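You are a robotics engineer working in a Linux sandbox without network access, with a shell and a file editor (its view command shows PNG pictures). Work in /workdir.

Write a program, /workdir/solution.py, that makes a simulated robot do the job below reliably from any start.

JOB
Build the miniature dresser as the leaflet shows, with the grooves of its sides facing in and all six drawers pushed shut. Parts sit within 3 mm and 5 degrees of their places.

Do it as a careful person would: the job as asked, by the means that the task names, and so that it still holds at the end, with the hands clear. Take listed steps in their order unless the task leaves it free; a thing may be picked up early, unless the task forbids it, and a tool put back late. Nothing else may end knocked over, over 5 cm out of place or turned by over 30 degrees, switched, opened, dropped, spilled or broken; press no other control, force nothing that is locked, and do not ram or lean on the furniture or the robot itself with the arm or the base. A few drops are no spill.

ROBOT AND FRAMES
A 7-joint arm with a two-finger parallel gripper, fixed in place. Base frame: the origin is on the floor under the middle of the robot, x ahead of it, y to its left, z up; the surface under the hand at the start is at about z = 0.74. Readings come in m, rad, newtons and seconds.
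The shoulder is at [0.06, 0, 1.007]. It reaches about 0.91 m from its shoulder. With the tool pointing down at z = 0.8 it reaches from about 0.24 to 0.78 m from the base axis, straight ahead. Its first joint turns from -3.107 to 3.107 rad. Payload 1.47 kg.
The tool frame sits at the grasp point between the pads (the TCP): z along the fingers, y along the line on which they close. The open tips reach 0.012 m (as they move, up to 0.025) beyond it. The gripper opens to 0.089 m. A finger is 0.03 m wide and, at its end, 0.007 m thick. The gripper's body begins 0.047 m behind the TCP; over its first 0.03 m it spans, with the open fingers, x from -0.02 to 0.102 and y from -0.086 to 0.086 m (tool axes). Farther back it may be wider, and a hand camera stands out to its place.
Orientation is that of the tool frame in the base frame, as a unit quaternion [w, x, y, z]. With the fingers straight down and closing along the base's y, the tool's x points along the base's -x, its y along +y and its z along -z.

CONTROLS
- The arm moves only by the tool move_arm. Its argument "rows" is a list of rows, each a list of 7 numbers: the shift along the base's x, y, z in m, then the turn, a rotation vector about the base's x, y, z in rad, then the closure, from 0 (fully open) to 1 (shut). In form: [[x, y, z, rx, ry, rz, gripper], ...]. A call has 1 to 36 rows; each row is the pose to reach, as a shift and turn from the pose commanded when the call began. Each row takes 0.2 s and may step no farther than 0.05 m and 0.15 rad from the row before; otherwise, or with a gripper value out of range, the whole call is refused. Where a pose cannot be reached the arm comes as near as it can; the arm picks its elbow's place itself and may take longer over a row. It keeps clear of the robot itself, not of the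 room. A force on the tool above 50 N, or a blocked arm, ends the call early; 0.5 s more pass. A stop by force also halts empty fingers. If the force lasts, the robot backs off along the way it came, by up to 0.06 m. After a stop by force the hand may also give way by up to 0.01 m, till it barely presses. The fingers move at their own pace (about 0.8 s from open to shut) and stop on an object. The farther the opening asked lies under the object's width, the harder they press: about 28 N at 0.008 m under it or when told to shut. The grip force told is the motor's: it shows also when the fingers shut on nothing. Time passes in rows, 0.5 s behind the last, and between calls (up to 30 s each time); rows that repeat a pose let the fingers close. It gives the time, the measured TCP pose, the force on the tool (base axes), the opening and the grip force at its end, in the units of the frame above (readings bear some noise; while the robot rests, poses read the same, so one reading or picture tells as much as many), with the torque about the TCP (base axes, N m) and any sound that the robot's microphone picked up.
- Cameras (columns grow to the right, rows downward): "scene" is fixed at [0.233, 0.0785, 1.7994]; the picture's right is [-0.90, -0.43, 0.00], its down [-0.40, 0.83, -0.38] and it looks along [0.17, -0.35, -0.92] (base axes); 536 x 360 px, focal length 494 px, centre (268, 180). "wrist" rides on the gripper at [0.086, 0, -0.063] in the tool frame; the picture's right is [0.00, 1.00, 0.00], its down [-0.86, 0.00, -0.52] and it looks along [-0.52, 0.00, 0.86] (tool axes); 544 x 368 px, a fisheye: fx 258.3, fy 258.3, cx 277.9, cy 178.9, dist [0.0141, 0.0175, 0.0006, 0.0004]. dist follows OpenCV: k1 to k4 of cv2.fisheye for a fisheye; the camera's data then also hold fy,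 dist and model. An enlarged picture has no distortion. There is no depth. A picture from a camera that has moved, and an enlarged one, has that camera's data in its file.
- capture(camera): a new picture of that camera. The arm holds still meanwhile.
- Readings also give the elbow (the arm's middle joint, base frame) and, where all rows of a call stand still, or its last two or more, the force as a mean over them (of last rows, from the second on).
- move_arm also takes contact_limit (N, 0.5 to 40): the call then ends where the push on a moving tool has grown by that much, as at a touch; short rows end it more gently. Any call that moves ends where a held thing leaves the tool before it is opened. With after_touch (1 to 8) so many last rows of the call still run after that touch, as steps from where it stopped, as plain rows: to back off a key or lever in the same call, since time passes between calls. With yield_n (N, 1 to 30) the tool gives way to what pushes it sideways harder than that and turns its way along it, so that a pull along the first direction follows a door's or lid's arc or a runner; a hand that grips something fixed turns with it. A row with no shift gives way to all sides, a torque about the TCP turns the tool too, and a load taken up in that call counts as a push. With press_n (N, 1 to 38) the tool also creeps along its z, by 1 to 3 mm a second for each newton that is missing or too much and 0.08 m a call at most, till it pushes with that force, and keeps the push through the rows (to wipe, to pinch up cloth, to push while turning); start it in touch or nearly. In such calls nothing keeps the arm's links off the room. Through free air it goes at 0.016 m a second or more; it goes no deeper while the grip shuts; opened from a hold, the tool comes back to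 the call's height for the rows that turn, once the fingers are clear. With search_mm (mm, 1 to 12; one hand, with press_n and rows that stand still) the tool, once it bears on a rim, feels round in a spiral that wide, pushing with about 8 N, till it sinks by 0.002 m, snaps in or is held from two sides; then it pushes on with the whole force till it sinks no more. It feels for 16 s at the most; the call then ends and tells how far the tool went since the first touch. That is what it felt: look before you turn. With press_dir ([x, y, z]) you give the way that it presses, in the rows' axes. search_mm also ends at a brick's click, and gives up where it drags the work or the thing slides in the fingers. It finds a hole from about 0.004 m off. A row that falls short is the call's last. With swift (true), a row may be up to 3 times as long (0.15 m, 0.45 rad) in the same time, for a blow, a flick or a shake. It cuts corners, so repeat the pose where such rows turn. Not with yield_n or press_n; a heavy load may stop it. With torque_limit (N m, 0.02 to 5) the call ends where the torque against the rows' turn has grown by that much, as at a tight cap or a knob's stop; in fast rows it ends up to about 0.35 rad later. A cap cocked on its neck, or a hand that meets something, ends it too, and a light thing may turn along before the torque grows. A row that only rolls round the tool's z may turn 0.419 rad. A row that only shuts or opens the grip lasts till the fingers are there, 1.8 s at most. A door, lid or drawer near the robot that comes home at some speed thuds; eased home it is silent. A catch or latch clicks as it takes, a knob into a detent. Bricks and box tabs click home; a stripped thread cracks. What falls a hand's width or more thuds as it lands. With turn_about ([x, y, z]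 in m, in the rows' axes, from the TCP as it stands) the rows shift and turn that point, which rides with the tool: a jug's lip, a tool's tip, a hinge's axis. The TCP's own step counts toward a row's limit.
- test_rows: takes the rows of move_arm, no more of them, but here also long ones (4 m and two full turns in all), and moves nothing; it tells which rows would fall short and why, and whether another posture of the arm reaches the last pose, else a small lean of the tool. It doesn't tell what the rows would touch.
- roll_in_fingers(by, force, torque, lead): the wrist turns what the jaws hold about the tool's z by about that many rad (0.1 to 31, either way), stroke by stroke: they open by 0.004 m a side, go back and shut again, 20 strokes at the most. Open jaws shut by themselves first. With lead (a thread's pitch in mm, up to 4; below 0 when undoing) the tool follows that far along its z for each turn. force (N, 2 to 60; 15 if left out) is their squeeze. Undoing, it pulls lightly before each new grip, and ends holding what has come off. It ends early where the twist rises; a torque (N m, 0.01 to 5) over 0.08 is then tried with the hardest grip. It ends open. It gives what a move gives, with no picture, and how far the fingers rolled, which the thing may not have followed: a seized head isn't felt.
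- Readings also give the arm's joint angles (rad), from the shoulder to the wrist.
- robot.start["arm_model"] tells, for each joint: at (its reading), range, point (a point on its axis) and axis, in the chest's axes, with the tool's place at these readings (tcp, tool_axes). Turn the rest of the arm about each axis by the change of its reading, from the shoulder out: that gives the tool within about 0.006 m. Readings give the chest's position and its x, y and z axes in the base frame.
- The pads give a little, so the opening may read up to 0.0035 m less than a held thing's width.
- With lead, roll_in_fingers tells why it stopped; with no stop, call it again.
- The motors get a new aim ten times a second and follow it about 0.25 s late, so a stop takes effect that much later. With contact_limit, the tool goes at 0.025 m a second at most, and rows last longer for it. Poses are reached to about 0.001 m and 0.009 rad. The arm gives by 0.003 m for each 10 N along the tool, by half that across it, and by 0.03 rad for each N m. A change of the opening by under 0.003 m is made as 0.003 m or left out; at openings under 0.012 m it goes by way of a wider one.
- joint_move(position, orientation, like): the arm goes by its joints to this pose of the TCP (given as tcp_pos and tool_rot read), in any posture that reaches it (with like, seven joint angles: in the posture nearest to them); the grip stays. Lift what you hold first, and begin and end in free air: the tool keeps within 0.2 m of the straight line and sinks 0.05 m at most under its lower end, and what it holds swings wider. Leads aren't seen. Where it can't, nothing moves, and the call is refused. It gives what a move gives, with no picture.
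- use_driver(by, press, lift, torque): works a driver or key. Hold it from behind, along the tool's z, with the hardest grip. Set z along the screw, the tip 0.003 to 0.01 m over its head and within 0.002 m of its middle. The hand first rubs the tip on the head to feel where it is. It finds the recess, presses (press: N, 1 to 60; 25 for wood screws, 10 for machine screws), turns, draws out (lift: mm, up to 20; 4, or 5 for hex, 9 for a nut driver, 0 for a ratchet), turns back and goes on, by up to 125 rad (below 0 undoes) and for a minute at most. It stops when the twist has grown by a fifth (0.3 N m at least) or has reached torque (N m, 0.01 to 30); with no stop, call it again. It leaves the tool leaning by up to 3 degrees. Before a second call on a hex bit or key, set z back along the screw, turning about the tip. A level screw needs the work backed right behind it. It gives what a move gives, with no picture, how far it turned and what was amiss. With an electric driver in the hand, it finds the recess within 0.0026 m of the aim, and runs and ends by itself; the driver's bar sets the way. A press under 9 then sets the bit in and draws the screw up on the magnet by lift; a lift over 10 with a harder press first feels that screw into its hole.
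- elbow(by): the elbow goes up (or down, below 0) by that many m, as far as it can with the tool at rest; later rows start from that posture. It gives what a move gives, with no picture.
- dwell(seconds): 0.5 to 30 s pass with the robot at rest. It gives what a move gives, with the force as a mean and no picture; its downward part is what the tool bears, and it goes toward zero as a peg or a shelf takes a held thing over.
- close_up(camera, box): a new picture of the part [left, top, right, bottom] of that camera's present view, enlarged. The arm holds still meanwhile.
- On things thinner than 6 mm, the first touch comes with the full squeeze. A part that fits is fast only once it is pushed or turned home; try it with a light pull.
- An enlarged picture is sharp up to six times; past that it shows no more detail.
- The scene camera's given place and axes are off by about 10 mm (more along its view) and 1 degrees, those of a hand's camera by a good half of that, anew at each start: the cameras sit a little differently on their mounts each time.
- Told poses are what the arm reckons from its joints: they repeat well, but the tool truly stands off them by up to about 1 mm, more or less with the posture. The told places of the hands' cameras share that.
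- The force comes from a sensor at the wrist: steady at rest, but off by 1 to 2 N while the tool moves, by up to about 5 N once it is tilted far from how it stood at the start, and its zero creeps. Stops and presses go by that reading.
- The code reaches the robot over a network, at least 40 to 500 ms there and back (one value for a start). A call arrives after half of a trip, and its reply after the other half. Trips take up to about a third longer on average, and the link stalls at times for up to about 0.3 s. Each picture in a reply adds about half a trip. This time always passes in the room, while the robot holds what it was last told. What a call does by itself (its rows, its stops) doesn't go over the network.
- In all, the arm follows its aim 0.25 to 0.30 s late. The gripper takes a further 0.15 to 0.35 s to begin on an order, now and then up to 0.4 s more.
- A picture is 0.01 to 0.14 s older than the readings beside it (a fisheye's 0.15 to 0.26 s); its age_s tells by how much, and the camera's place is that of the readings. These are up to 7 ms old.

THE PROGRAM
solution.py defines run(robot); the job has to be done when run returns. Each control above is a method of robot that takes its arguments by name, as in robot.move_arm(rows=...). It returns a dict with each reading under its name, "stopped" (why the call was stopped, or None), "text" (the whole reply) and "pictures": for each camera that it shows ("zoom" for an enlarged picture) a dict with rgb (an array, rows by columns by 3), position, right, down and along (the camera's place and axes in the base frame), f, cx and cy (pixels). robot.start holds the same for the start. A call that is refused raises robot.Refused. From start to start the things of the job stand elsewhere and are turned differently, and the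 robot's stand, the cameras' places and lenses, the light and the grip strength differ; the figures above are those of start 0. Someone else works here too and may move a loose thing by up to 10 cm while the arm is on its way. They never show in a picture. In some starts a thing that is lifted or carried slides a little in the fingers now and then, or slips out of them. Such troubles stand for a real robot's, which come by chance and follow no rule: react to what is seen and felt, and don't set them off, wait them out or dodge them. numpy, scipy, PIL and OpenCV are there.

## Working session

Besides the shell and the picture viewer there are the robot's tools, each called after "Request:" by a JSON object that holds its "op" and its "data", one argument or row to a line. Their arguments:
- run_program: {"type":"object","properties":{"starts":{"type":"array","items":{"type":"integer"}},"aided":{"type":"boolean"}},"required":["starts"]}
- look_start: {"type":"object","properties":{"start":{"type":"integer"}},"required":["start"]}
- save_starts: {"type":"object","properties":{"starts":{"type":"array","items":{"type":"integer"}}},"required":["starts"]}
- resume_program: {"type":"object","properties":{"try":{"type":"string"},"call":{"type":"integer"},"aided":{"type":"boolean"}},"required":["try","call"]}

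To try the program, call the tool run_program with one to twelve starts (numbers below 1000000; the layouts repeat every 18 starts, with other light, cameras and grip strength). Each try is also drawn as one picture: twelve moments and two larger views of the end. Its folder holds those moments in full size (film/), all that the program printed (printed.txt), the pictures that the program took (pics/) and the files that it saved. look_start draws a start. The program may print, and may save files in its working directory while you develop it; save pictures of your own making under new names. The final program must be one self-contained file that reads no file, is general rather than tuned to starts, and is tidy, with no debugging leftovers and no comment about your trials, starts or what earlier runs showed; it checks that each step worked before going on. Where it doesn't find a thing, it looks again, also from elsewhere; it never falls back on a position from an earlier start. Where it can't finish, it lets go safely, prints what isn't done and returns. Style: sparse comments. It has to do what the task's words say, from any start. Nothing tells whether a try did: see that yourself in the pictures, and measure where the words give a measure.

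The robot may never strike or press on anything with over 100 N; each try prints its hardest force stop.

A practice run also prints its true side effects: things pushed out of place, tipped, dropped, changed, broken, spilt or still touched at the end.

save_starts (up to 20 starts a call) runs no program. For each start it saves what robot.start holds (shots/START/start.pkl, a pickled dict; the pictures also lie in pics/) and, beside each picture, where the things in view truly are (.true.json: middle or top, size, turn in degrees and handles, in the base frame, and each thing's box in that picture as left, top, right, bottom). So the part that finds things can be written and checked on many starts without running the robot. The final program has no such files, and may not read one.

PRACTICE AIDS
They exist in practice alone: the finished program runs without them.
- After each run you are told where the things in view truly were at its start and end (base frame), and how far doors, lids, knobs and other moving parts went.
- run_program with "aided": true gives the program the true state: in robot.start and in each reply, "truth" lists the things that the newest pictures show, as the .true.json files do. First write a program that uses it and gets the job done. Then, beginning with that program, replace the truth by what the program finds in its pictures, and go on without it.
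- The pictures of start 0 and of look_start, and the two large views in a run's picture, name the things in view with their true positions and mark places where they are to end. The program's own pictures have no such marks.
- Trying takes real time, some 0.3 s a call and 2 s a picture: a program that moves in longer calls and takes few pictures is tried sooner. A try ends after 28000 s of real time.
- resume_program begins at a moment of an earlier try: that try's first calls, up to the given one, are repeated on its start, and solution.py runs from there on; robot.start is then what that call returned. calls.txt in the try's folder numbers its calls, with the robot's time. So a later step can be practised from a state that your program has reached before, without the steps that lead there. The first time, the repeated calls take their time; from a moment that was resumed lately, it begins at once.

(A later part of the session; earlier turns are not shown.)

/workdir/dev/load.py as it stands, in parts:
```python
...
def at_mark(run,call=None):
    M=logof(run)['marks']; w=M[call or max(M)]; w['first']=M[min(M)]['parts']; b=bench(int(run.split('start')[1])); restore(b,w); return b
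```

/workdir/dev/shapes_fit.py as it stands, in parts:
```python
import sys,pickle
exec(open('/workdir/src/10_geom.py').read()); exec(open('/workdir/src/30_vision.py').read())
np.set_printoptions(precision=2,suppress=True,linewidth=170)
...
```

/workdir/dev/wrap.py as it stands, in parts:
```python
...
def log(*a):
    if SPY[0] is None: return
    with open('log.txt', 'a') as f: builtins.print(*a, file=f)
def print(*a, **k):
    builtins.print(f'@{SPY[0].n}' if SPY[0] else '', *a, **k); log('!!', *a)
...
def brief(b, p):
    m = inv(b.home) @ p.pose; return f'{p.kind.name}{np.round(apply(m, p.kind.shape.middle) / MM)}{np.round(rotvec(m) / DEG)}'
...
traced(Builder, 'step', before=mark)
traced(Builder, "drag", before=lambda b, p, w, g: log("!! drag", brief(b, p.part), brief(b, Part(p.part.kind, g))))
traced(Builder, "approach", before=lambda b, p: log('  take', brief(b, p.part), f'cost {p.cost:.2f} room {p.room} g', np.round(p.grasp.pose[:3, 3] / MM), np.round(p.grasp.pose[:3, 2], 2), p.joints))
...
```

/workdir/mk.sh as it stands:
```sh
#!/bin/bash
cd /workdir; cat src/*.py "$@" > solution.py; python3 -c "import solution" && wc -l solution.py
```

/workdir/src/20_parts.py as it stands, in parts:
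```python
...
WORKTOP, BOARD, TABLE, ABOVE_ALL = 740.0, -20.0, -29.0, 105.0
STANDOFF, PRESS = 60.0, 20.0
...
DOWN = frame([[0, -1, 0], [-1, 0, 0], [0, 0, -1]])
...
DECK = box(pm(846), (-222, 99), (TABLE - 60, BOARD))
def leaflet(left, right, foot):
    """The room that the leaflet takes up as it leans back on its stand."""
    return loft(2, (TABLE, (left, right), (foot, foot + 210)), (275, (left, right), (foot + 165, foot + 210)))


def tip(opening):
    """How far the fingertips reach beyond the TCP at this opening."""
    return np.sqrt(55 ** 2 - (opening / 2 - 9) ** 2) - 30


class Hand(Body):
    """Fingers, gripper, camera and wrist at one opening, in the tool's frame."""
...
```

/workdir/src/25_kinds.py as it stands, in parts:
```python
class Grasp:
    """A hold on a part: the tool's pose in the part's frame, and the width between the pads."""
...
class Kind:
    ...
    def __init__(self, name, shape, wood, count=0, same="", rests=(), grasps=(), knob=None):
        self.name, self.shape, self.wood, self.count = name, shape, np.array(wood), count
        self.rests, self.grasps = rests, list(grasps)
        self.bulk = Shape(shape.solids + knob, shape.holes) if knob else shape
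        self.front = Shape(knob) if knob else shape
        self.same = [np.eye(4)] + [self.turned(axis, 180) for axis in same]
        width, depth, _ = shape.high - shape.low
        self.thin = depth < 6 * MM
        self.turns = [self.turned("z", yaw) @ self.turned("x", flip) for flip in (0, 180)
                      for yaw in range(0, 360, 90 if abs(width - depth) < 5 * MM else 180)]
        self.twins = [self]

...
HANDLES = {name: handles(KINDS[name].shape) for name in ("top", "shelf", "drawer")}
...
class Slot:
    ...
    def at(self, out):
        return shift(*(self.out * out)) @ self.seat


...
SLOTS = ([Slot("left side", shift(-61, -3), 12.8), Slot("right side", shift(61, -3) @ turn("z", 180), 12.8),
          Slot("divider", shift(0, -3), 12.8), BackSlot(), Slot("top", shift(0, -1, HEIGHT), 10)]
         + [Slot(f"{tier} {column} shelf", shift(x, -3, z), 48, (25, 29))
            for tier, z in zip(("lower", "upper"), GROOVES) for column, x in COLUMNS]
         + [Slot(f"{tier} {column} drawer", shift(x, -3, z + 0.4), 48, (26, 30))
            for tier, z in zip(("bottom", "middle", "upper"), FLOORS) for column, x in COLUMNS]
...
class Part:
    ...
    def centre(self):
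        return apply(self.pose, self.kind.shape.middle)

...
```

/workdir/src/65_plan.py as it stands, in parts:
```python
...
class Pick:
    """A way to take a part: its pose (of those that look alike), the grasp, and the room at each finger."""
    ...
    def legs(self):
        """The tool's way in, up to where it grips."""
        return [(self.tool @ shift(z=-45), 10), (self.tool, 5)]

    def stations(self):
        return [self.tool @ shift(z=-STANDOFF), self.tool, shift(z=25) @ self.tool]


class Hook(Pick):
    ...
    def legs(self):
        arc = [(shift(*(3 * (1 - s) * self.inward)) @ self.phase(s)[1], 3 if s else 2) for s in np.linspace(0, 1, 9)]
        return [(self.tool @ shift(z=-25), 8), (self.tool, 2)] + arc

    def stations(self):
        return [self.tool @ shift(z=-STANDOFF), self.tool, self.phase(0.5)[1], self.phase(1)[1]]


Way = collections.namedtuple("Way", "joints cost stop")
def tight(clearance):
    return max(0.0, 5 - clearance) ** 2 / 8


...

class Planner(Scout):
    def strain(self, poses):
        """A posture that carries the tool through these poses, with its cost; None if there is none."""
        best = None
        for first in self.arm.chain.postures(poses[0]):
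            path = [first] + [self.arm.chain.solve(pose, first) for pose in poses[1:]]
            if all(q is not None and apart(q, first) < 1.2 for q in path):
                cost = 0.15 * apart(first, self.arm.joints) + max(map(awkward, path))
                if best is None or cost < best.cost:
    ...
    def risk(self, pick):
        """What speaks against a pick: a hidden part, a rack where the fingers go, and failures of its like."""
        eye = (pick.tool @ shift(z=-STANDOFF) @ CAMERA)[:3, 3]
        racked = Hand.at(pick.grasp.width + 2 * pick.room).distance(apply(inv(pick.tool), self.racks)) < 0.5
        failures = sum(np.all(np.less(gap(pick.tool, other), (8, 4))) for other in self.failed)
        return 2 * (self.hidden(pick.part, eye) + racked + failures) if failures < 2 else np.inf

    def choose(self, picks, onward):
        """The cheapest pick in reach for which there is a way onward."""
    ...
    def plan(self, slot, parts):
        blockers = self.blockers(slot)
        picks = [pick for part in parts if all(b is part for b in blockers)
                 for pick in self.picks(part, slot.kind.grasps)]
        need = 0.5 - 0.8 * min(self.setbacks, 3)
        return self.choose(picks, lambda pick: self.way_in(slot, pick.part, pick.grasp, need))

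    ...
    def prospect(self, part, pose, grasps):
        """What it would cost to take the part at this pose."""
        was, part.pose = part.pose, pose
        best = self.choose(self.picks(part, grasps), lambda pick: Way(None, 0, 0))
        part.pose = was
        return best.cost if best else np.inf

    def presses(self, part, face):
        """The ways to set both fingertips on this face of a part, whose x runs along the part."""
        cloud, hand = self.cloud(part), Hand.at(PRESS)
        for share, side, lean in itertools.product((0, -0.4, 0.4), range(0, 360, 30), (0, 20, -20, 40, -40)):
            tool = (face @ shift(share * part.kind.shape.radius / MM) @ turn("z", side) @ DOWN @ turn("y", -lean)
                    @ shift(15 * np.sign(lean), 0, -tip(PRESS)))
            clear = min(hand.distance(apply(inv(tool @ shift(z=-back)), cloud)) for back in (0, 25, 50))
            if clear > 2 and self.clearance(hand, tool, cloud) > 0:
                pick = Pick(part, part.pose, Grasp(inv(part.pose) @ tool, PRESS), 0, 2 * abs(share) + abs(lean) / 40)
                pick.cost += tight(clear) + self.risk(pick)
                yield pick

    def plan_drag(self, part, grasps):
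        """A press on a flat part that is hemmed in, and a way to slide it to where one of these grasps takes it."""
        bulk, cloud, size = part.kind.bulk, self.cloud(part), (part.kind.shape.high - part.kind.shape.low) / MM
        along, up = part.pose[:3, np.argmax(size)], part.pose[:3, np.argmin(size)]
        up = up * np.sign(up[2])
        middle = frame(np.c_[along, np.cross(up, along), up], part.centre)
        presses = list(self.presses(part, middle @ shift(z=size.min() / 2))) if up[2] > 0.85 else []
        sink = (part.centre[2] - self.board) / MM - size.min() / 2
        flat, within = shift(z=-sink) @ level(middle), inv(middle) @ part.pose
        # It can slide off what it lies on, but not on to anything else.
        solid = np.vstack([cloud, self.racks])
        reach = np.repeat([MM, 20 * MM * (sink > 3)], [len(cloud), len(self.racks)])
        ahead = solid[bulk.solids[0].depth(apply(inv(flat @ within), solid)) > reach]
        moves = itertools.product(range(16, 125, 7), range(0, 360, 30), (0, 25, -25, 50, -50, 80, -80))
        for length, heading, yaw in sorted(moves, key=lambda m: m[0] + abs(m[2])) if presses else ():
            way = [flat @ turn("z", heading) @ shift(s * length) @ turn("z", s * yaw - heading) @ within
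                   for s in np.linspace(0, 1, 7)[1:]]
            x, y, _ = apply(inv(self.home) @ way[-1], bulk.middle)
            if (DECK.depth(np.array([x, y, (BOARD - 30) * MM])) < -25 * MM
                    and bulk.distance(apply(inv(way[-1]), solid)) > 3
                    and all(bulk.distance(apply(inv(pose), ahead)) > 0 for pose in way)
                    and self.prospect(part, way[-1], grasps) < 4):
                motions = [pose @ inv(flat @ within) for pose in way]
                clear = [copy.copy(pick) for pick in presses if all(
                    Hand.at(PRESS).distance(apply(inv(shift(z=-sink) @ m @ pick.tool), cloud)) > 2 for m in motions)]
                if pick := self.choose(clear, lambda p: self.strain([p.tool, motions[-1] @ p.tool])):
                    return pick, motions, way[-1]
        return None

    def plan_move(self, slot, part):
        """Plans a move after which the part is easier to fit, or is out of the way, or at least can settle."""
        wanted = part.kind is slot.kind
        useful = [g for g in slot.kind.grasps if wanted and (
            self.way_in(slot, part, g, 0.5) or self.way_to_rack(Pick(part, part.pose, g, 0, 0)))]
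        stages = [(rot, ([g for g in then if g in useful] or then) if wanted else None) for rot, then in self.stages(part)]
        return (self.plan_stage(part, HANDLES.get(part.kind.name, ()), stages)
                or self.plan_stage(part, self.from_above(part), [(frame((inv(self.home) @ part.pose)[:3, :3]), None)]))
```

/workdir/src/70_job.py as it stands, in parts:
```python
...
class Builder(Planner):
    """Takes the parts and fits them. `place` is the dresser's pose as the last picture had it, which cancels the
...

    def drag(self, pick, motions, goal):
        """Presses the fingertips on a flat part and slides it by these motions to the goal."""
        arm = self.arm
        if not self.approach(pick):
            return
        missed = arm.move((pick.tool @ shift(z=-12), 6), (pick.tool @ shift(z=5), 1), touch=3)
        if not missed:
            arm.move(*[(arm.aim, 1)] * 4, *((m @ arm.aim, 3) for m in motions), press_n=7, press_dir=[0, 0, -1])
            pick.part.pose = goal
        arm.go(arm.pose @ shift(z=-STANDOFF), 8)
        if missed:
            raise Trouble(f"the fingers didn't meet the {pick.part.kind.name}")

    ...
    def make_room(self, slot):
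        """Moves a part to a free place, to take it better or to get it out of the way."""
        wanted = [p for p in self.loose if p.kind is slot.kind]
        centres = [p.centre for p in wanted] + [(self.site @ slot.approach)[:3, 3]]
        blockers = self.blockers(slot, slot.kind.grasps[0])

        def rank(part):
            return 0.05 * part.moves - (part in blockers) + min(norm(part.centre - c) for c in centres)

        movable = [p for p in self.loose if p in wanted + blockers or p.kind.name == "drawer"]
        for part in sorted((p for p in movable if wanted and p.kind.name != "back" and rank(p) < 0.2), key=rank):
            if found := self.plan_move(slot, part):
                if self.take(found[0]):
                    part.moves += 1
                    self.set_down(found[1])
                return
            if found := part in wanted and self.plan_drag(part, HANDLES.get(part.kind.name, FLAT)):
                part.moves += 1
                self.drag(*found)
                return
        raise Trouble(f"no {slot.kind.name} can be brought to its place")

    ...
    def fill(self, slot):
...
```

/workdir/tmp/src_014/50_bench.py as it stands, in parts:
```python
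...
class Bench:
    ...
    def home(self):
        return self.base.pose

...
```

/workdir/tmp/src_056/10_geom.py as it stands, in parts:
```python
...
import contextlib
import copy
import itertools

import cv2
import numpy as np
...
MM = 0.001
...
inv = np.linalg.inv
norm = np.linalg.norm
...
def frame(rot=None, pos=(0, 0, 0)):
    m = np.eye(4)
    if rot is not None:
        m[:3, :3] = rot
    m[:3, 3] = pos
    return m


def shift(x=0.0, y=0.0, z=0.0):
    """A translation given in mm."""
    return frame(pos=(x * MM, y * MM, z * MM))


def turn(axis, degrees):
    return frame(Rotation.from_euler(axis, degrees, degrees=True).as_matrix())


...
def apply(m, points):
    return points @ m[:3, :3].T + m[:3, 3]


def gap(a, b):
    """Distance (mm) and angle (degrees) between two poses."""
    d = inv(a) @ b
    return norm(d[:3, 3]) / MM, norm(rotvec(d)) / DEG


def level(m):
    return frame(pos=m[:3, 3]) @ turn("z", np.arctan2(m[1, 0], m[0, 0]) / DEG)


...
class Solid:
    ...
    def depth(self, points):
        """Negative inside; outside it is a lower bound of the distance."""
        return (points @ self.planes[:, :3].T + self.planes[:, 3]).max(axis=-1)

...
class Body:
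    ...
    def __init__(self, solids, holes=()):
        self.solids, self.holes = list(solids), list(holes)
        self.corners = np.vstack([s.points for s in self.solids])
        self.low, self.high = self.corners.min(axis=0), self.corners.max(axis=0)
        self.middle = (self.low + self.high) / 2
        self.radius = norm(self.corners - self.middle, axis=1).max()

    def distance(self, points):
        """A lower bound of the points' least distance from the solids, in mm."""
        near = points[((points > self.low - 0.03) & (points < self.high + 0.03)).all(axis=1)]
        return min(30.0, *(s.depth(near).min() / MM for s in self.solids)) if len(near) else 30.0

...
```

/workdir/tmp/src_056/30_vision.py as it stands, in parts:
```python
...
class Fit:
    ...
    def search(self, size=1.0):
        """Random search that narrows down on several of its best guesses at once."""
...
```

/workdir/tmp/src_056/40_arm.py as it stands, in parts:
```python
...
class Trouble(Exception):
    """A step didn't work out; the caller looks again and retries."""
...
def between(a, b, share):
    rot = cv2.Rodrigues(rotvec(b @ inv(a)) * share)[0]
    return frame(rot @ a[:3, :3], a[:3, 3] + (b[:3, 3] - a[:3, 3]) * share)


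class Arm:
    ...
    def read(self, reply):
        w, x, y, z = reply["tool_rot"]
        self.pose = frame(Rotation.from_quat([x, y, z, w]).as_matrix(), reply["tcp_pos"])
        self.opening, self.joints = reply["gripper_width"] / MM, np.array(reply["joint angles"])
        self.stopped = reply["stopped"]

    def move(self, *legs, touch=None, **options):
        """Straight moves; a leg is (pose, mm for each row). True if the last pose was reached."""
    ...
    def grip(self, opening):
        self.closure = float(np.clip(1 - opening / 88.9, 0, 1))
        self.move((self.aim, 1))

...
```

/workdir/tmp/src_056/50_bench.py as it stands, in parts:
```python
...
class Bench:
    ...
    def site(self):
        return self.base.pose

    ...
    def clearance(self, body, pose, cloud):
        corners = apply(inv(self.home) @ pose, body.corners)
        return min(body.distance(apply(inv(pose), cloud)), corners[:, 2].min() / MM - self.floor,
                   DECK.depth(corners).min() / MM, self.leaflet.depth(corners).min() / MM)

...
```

```bash
cd /workdir; cp -r src tmp/src_059; python3 - <<'E'
import sys,re
sys.path.insert(0,'/workdir')
from tmp.sub import sub
s=open('src/65_plan.py').read()
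a=s.index('    def presses(self'); b=s.index('    def plan_move(')
new='''    def presses(self, part, face):
        """The ways to set both fingertips on this face of a part, whose x runs along the part."""
        cloud, hand, (_, wide, long) = self.cloud(part), Hand.at(PRESS), np.sort(part.kind.shape.size)
        spots = [(x, y) for x in (0, -0.2, 0.2, -0.38, 0.38) for y in ((0, -0.2, 0.2) if wide > 40 else (0,))]
        for (x, y), side, lean in itertools.product(spots, range(0, 360, 30), (0, 20, -20, 40, -40, 55, -55)):
            tool = (face @ shift(x * long, y * wide) @ turn("z", side) @ DOWN @ turn("y", -lean)
                    @ shift(15 * np.sign(lean), 0, -tip(PRESS)))
            clear = min(hand.distance(apply(inv(tool @ shift(z=-back)), cloud)) for back in (0, 25, 50))
            if clear > 2 and self.clearance(hand, tool, cloud) > 0:
                pick = Pick(part, part.pose, Grasp(inv(part.pose) @ tool, PRESS), 0, 4 * np.hypot(x, y) + abs(lean) / 40)
                pick.cost += tight(clear) + self.risk(pick)
                yield pick

    def plan_drag(self, part, grasps):
        """A press on a flat part that is hemmed in, with a way to slide it to where one of these grasps takes it."""
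        bulk, cloud, size = part.kind.bulk, self.cloud(part), part.kind.shape.size
        along, up = part.pose[:3, np.argmax(size)], part.pose[:3, np.argmin(size)]
        up = up * np.sign(up[2])
        middle = frame(np.c_[along, np.cross(up, along), up], part.centre)
        sink = (part.centre[2] - self.board) / MM - size.min() / 2
        flat = shift(z=-sink) @ level(middle) @ inv(middle) @ part.pose
        # It can slide off what it lies on, but not on to anything else.
        solid = np.vstack([cloud, self.racks])
        reach = np.repeat([MM, 20 * MM * (sink > 3)], [len(cloud), len(self.racks)])
        ahead = solid[np.min([s.depth(apply(inv(flat), solid)) for s in bulk.solids], axis=0) > reach]

        def motion(cell):
            return shift(*(self.site[:3, :2] @ cell))

        def inset(pose):
            x, y, _ = apply(inv(self.home) @ pose, bulk.middle)
            return -DECK.depth(np.array([x, y, (BOARD - 30) * MM])) / MM

        @functools.cache
        def passes(cell):
            pose = motion(cell) @ flat
            return bulk.distance(apply(inv(pose), ahead)) > 0 and inset(pose) > min(10, inset(flat)) - 1

        @functools.cache
        def ends(cell):
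            pose = motion(cell) @ flat
            return inset(pose) > 25 and bulk.distance(apply(inv(pose), solid)) > 5 and self.prospect(part, pose, grasps) < 4

        def onward(pick):
            def clear(cell):
                return self.clearance(Hand.at(PRESS), shift(z=-max(sink, 0)) @ motion(cell) @ pick.tool, cloud) > 1

            path = shortest(lambda cell: passes(cell) and clear(cell), ends)
            pick.motions, pick.goal = list(map(motion, path)), path and motion(path[-1]) @ flat
            way = path and self.strain([pick.tool] + [m @ pick.tool for m in pick.motions[::-4]])
            return way and Way(None, way.cost + len(path) / 10, 0)

        presses = self.presses(part, middle @ shift(z=size.min() / 2)) if up[2] > 0.85 else ()
        return self.choose(presses, onward)

'''
s=s[:a]+new+s[b:]
s=s.replace('''class Planner(Scout):''','''def shortest(passes, ends, pitch=10, limit=260):
    """The shortest path over a grid (mm) from its middle to an end, by cells that can be passed; empty if none."""
    queue, seen = [(0.0, [(0, 0)])], {(0, 0)}
    while queue:
        length, path = heapq.heappop(queue)
        if length > pitch and ends(path[-1]):
            return path[1:]
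        for step in itertools.product((0, -pitch, pitch), repeat=2):
            cell = (path[-1][0] + step[0], path[-1][1] + step[1])
            if cell not in seen and length < limit:
                seen.add(cell)
                if passes(cell):
                    heapq.heappush(queue, (length + norm(step), path + [cell]))
    return []


class Planner(Scout):''')
open('src/65_plan.py','w').write(s)
sub('src/10_geom.py','import copy\nimport itertools','import copy\nimport functools\nimport heapq\nimport itertools')
sub('src/10_geom.py','''        self.middle = (self.low + self.high) / 2
''','''        self.middle, self.size = (self.low + self.high) / 2, (self.high - self.low) / MM
''')
sub('src/70_job.py','''    def drag(self, pick, motions, goal):
        """Presses the fingertips on a flat part and slides it by these motions to the goal."""''','''    def drag(self, pick):
        """Presses the fingertips on a flat part and slides it along."""''')
sub('src/70_job.py','''            arm.move(*[(arm.aim, 1)] * 4, *((m @ arm.aim, 3) for m in motions), press_n=7, press_dir=[0, 0, -1])
            pick.part.pose = goal''','''            arm.move(*[(arm.aim, 1)] * 4, *((m @ arm.aim, 4) for m in pick.motions), press_n=7, press_dir=[0, 0, -1])
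            pick.part.pose = pick.goal''')
sub('src/70_job.py','self.drag(*found)','self.drag(found)')
sub('dev/wrap.py','''lambda b, p, w, g: log("!! drag", brief(b, p.part), brief(b, Part(p.part.kind, g))))''','''lambda b, p: log("!! drag", brief(b, p.part), brief(b, Part(p.part.kind, p.goal))))''')
E
grep -n "high - \|\.high" src/*.py | grep -v "self.high"; ./mk.sh dev/wrap.py; cat > tmp/t.py <<'E'
from dev.load import *
import re
run='057_start120'
mk=int(re.search(r'== top mark (\d+)',open(f'runs/{run}/log.txt').read())[1])
b=at_mark(run,mk); b.floor=TABLE
top=next(p for p in b.parts if p.kind.name=='top')
slot=SLOTS[4]
for x,y,yaw in ((-1,89,-3),(0,65,0),(20,75,10),(-40,80,-15),(0,-64,0),(105,0,90),(-105,10,80)):
    top.pose=b.home@shift(x,y,BOARD)@turn('z',yaw)
    t=time.time(); a=b.plan(slot,[top]); m=a or b.plan_move(slot,top); t1=time.time()-t
    t=time.time(); p=None if m else b.plan_drag(top,HANDLES['top'])
    print((x,y,yaw),'direct' if a else 'move' if m else '-', round(t1,1), p and (round(p.cost,1),np.round(p.grasp.pose[:3,3]/MM),np.round(p.grasp.pose[:3,2],2),len(p.motions),brief(b,Part(top.kind,p.goal))), round(time.time()-t,1))
E
python3 -m tmp.t
```

```text
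src/25_kinds.py:15:    size, found = (shape.high - shape.low) / MM, []
src/25_kinds.py:49:        width, depth, _ = shape.high - shape.low
src/60_scout.py:154:        thin = part.pose[:3, np.argmin(part.kind.shape.high - part.kind.shape.low)]
src/60_scout.py:219:            thin = part.pose[:3, np.argmin(shape.high - shape.low)]
src/65_plan.py:250:            axis = part.pose[:3, k] * (shape.high - shape.low)[k]
src/65_plan.py:256:            if abs(part.pose[2, k]) < 0.7 and high - low < 70:
src/65_plan.py:257:                tool = tool @ shift(0, (low + high) / 2, depth - tip(high - low))
src/65_plan.py:258:                found.append(Grasp(inv(part.pose) @ tool, high - low, 3 * abs(along)))
src/70_job.py:171:            aside = shift(*(nudge * pose[:3, np.argmin(shape.high - shape.low)])) @ tool
2306 solution.py
 (-1, 89, -3) - 2.0 (np.float64(2.3), array([ 0., 12., 34.]), array([ 0.,  0., -1.]), 12, 'top[119.  69. -16.][-0. -0. -3.]') 20.6
 (0, 65, 0) - 2.3 None 14.0
 (20, 75, 10) - 2.1 (np.float64(3.4), array([55., 12., 34.]), array([-0.,  0., -1.]), 13, 'top[150.  65. -16.][-0. -0. 10.]') 14.2
 (-40, 80, -15) - 2.1 (np.float64(3.1), array([-29.,  12.,  34.]), array([-0.,  0., -1.]), 16, 'top[120.  69. -16.][ -0.  -0. -15.]') 15.2
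 (0, -64, 0) - 2.3 (np.float64(2.1), array([  0., -12.,  34.]), array([-0.,  0., -1.]), 4, 'top[  -0. -104.  -15.][-0. -0.  0.]') 20.3
 (105, 0, 90) - 1.7 None 11.8
 (-105, 10, 80) move 7.1 None 0.0
```

```bash
cd /workdir; python3 - <<'E'
import sys
sys.path.insert(0,'/workdir')
from tmp.sub import sub
sub('src/25_kinds.py','size, found = (shape.high - shape.low) / MM, []','size, found = shape.size, []')
sub('src/25_kinds.py','''width, depth, _ = shape.high - shape.low
        self.thin = depth < 6 * MM''','''width, depth, _ = shape.size
        self.thin = depth < 6''')
sub('src/25_kinds.py','abs(width - depth) < 5 * MM','abs(width - depth) < 5')
sub('src/60_scout.py','np.argmin(part.kind.shape.high - part.kind.shape.low)','np.argmin(part.kind.shape.size)')
sub('src/60_scout.py','np.argmin(shape.high - shape.low)','np.argmin(shape.size)')
sub('src/65_plan.py','(shape.high - shape.low)[k]','shape.size[k] * MM')
sub('src/70_job.py','np.argmin(shape.high - shape.low)','np.argmin(shape.size)')
E
./mk.sh dev/wrap.py; cat > tmp/t.py <<'E'
from dev.load import *
import re
run='057_start120'
mk=int(re.search(r'== top mark (\d+)',open(f'runs/{run}/log.txt').read())[1])
b=at_mark(run,mk); b.floor=TABLE
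print([brief(b,p) for p in b.loose], len(b.cloud()))
r=apply(inv(b.home),b.racks)/MM
im=np.full((400,900,3),255,np.uint8)
for x,y,z in apply(inv(b.home),b.cloud())/MM: cv2.circle(im,(int(x+450),int(150-y)),1,(0,0,0),-1)
for x,y,z in r: cv2.circle(im,(int(x+450),int(150-y)),1,(0,0,255),-1)
cv2.imwrite('tmp/m.png',im)
top=next(p for p in b.parts if p.kind.name=='top')
slot=SLOTS[4]
for x,y,yaw in ((0,65,0),(105,0,90)):
    top.pose=b.home@shift(x,y,BOARD)@turn('z',yaw)
    mid=frame(top.pose[:3,:3],top.centre)@shift(z=4.5)
    t=time.time(); ps=list(b.presses(top,mid)); print(len(ps), time.time()-t)
    for p in sorted(ps,key=lambda p:p.cost)[:12]: print(round(p.cost,1),np.round(p.grasp.pose[:3,3]/MM),np.round(p.grasp.pose[:3,2],2),np.round(p.grasp.pose[:3,0],2), b.strain(p.stations()) is not None)
E
python3 -m tmp.t
```

```text
2306 solution.py
 ['drawer[397. -21.  -7.][  1.   0. 162.]', 'drawer[117. -33.  -7.][ 0.  0. 95.]', 'drawer[427.  62.  -8.][ -15.    9. -113.]', 'drawer[262.   4.  -7.][  1.   1. 165.]', 'drawer[222. -87.  -7.][  -0.   -0. -123.]', 'top[-175. -156.   -6.][ 0. -0.  0.]', 'rail[-334. -138.   -5.][2. 0. 0.]', 'shelf[ 375. -157.   -8.][  -0.    1. -180.]', 'shelf[ 215. -158.   -8.][-179.   -0.   -0.]', 'drawer[328. 101.  -8.][  -6.  -20. -145.]', 'shelf[ 135. -158.   -7.][-0.  0.  0.]', 'shelf[ 295. -158.   -8.][180.   0.  -0.]'] 13846
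 0 12.420438766479492
 7 10.446630954742432
 2.5 [ 55. -12.  34.] [ 0.  0. -1.] [-0. -1.  0.] True
 2.5 [ 55. -12.  34.] [ 0.  0. -1.] [ 0.87 -0.5   0.  ] True
 2.6 [ 55. -12.  34.] [ 0.  0. -1.] [ 0.5  -0.87  0.  ] True
 2.7 [ 55. -12.  34.] [ 0.  0. -1.] [ 0.  1. -0.] True
 2.8 [55. -0. 34.] [ 0.  0. -1.] [ 0.87 -0.5   0.  ] True
 3.0 [-55. -12.  34.] [ 0.  0. -1.] [-0. -1.  0.] True
 3.7 [-55. -12.  34.] [ 0.  0. -1.] [ 0.  1. -0.] True
```

View /workdir/tmp/m.png

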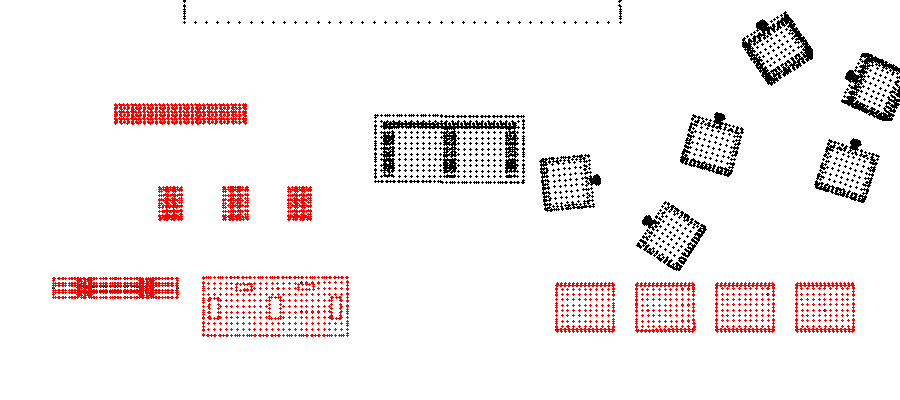

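```bash
cd /workdir; cat > tmp/t.py <<'E'
from dev.load import *
import re
run='057_start120'
mk=int(re.search(r'== top mark (\d+)',open(f'runs/{run}/log.txt').read())[1])
b=at_mark(run,mk); b.floor=TABLE
top=next(p for p in b.parts if p.kind.name=='top')
top.pose=b.home@shift(0,65,BOARD)
face=frame(top.pose[:3,:3],top.centre)@shift(z=4.5); hand=Hand.at(PRESS); cloud=b.cloud(top)
for x in (55,-55):
  for side in (60,90,120,240,270,300):
    for lean in (-40,-55,40):
        tool = (face @ shift(x, 11.6) @ turn("z", side) @ DOWN @ turn("y", -lean) @ shift(15 * np.sign(lean), 0, -tip(PRESS)))
        c=apply(inv(b.home)@tool,hand.corners)
        print(x,side,lean,np.round((inv(b.home)@tool)[:3,2],2),[round(hand.distance(apply(inv(tool @ shift(z=-k)), cloud))) for k in (0,25,50)], round(DECK.depth(c).min()/MM), round(b.leaflet.depth(c).min()/MM))
E
python3 -m tmp.t
```

```text
 55 60 -40 [ 0.56 -0.32 -0.77] [14, 18, 16] -10 -33
 55 60 -55 [ 0.71 -0.41 -0.57] [11, 0, -10] -16 -53
 55 60 40 [-0.56  0.32 -0.77] [0, 8, 14] -11 41
 55 90 -40 [ 0.64 -0.   -0.77] [-10, -10, -5] -10 21
 55 90 -55 [ 0.82 -0.   -0.57] [-10, -10, -5] -16 6
 55 90 40 [-0.64  0.   -0.77] [16, 20, 20] -11 21
 55 120 -40 [ 0.56  0.32 -0.77] [-36, -28, -22] -10 41
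 55 120 -55 [ 0.71  0.41 -0.57] [-36, -36, -32] -16 36
 55 120 40 [-0.56 -0.32 -0.77] [-19, -13, -7] -10 -20
 55 240 -40 [-0.56  0.32 -0.77] [0, 8, 14] -10 41
 55 240 -55 [-0.71  0.41 -0.57] [-4, 7, 11] -16 36
 55 240 40 [ 0.56 -0.32 -0.77] [1, 15, 16] -10 -33
 55 270 -40 [-0.64  0.   -0.77] [16, 22, 27] -10 21
 55 270 -55 [-0.82  0.   -0.57] [5, 16, 17] -16 6
 55 270 40 [ 0.64 -0.   -0.77] [-10, -10, -5] -11 21
 55 300 -40 [-0.56 -0.32 -0.77] [-16, -7, -7] -10 -20
 55 300 -55 [-0.71 -0.41 -0.57] [-21, -29, -22] -16 -30
 55 300 40 [ 0.56  0.32 -0.77] [-36, -28, -22] -11 41
 -55 60 -40 [ 0.56 -0.32 -0.77] [-7, -13, -13] -10 -33
 -55 60 -55 [ 0.71 -0.41 -0.57] [-49, -49, -49] -16 -53
 -55 60 40 [-0.56  0.32 -0.77] [-36, -28, -22] -11 41
 -55 90 -40 [ 0.64 -0.   -0.77] [18, 21, 27] -10 21
 -55 90 -55 [ 0.82 -0.   -0.57] [16, 16, 24] -16 6
 -55 90 40 [-0.64  0.   -0.77] [-10, -10, -5] -11 21
 -55 120 -40 [ 0.56  0.32 -0.77] [0, 8, 14] -10 41
 -55 120 -55 [ 0.71  0.41 -0.57] [1, 7, 12] -16 36
 -55 120 40 [-0.56 -0.32 -0.77] [0, -8, -11] -10 -33
 -55 240 -40 [-0.56  0.32 -0.77] [-36, -28, -22] -10 41
 -55 240 -55 [-0.71  0.41 -0.57] [-36, -36, -31] -16 36
 -55 240 40 [ 0.56 -0.32 -0.77] [-7, -13, -13] -10 -33
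 -55 270 -40 [-0.64  0.   -0.77] [-10, -10, -5] -10 21
 -55 270 -55 [-0.82  0.   -0.57] [-10, -10, -5] -16 6
 -55 270 40 [ 0.64 -0.   -0.77] [18, 21, 27] -11 21
 -55 300 -40 [-0.56 -0.32 -0.77] [2, -8, -11] -10 -33
 -55 300 -55 [-0.71 -0.41 -0.57] [-44, -53, -53] -16 -53
 -55 300 40 [ 0.56  0.32 -0.77] [0, 8, 14] -11 41
```

```bash
cd /workdir; python3 - <<'E'
import sys
sys.path.insert(0,'/workdir')
from tmp.sub import sub
sub('src/65_plan.py','@ shift(15 * np.sign(lean), 0, -tip(PRESS)))','@ shift(-15 * np.sign(lean), 0, -tip(PRESS)))')
sub('src/65_plan.py','''            clear = min(hand.distance(apply(inv(tool @ shift(z=-back)), cloud)) for back in (0, 25, 50))
            if clear > 2 and self.clearance(hand, tool, cloud) > 0:
''','''            if self.clearance(hand, tool, cloud) > 1 and (clear := min(
                    hand.distance(apply(inv(tool @ shift(z=-back)), cloud)) for back in (0, 25, 50))) > 2:
''')
sub('src/70_job.py','''missed = arm.move((pick.tool @ shift(z=-12), 6), (pick.tool @ shift(z=5), 1), touch=3)''','''missed = arm.move((shift(z=8) @ pick.tool, 6), (shift(z=-5) @ pick.tool, 1), touch=3)''')
E
cat > dev/x_multi.py <<'E'

# ---- fault injection (practice only): drops each of the chosen parts several times
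DROP = dict(rng=None, left=None, count=0, armed=0)
_install, _move = Builder.install, Arm.move
def install(b, slot):
    if DROP['armed'] > 0:
        DROP['armed'] -= 1; DROP['b'] = b; DROP['name'] = slot.name
        DROP['left'] = WHERE(DROP['rng'])
    try: return _install(b, slot)
    finally: DROP['left'] = None
def move(a, *legs, touch=None, **o):
    if DROP['left'] is None: return _move(a, *legs, touch=touch, **o)
    if DROP['left'] >= 1 and not touch:
        DROP['left'] -= 1; return _move(a, *legs, touch=touch, **o)
    share, DROP['left'] = min(DROP['left'], 0.3) if touch else DROP['left'], None
    ps = [a.aim] + [l[0] for l in legs]; d = np.cumsum([0] + [gap(p, q)[0] + 1e-3 for p, q in zip(ps, ps[1:])])
    u = np.interp(share * d[-1], d, np.arange(len(d))); n = int(u)
    _move(a, *legs[:n], (between(ps[n], ps[n + 1], u - n), legs[n][1]), touch=touch)
    was = a.closure; a.grip(a.opening + 14); a.closure = was; _move(a, (a.aim, 1))
    b = DROP['b']; DROP['count'] += 1
    print('DROP', DROP['name'], np.round(apply(inv(b.home) @ a.pose @ b.hold, b.held.kind.shape.middle) / MM))
    a.stopped = 'dropped'; b.setbacks = -1
    raise Trouble('dropped')
Builder.install, Arm.move = install, move
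_recover = Builder.recover
def recover(b, slot):
    dropped = b.setbacks == 0
    _recover(b, slot)
    if dropped:
        b.failed = []
        print('   lies', *(brief(b, p) for p in b.parts if p.kind is slot.kind and p.slot in (None, slot) and p not in DROP['known']))
    DROP['known'] = list(b.parts)
Builder.recover = recover
def main(b):
    DROP['rng'] = np.random.default_rng(int(abs(b.home[0, 3] * 1e7)) % 100000)
    for k, times in PLAN:
        slot = SLOTS[k]; DROP['armed'] = times; DROP['known'] = list(b.parts)
        while slot not in b.done:
            before = DROP['count']
            try: b.fill(slot)
            except Trouble as t:
                if DROP['count'] == before or b.setbacks > 6: print('FAILED', t); return
                b.recover(slot)
    print('ALL DONE')
def WHERE(rng): return rng.choice([rng.uniform(0, 1), rng.uniform(0.75, 1), rng.uniform(1, 2.3)])
E
cat > dev/p_top.py <<'E'
PLAN = [(0, 0), (1, 0), (2, 0), (3, 0), (4, 4), (15, 3)]
E
./mk.sh dev/wrap.py; cat > tmp/t.py <<'E'
from dev.load import *
import re
run='057_start120'
mk=int(re.search(r'== top mark (\d+)',open(f'runs/{run}/log.txt').read())[1])
b=at_mark(run,mk); b.floor=TABLE
top=next(p for p in b.parts if p.kind.name=='top')
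slot=SLOTS[4]
for x,y,yaw in ((-1,89,-3),(0,65,0),(20,75,10),(0,-64,0)):
    top.pose=b.home@shift(x,y,BOARD)@turn('z',yaw)
    t=time.time(); p=b.plan_drag(top,HANDLES['top'])
    print((x,y,yaw), p and (round(p.cost,1),np.round(p.grasp.pose[:3,3]/MM),np.round(p.grasp.pose[:3,2],2),len(p.motions),brief(b,Part(top.kind,p.goal))), round(time.time()-t,1))
E
python3 -m tmp.t; ./mk.sh dev/wrap.py dev/x_multi.py dev/p_top.py
```

```text
2306 solution.py
 (-1, 89, -3) (np.float64(2.2), array([-5., -3., 38.]), array([-0.3 , -0.17, -0.94]), 13, 'top[129.  69. -16.][-0. -0. -3.]') 23.4
 (0, 65, 0) (np.float64(4.8), array([59., 12., 38.]), array([-0.64,  0.  , -0.77]), 16, 'top[160.  64. -16.][-0. -0.  0.]') 6.7
 (20, 75, 10) (np.float64(3.0), array([ 5.,  9., 38.]), array([ 0.3 , -0.17, -0.94]), 12, 'top[-100.   65.  -16.][-0. -0. 10.]') 12.1
 (0, -64, 0) (np.float64(1.7), array([-2., -4., 38.]), array([ 0.32,  0.56, -0.77]), 4, 'top[  -0. -104.  -15.][-0. -0.  0.]') 14.8
2352 solution.py
```

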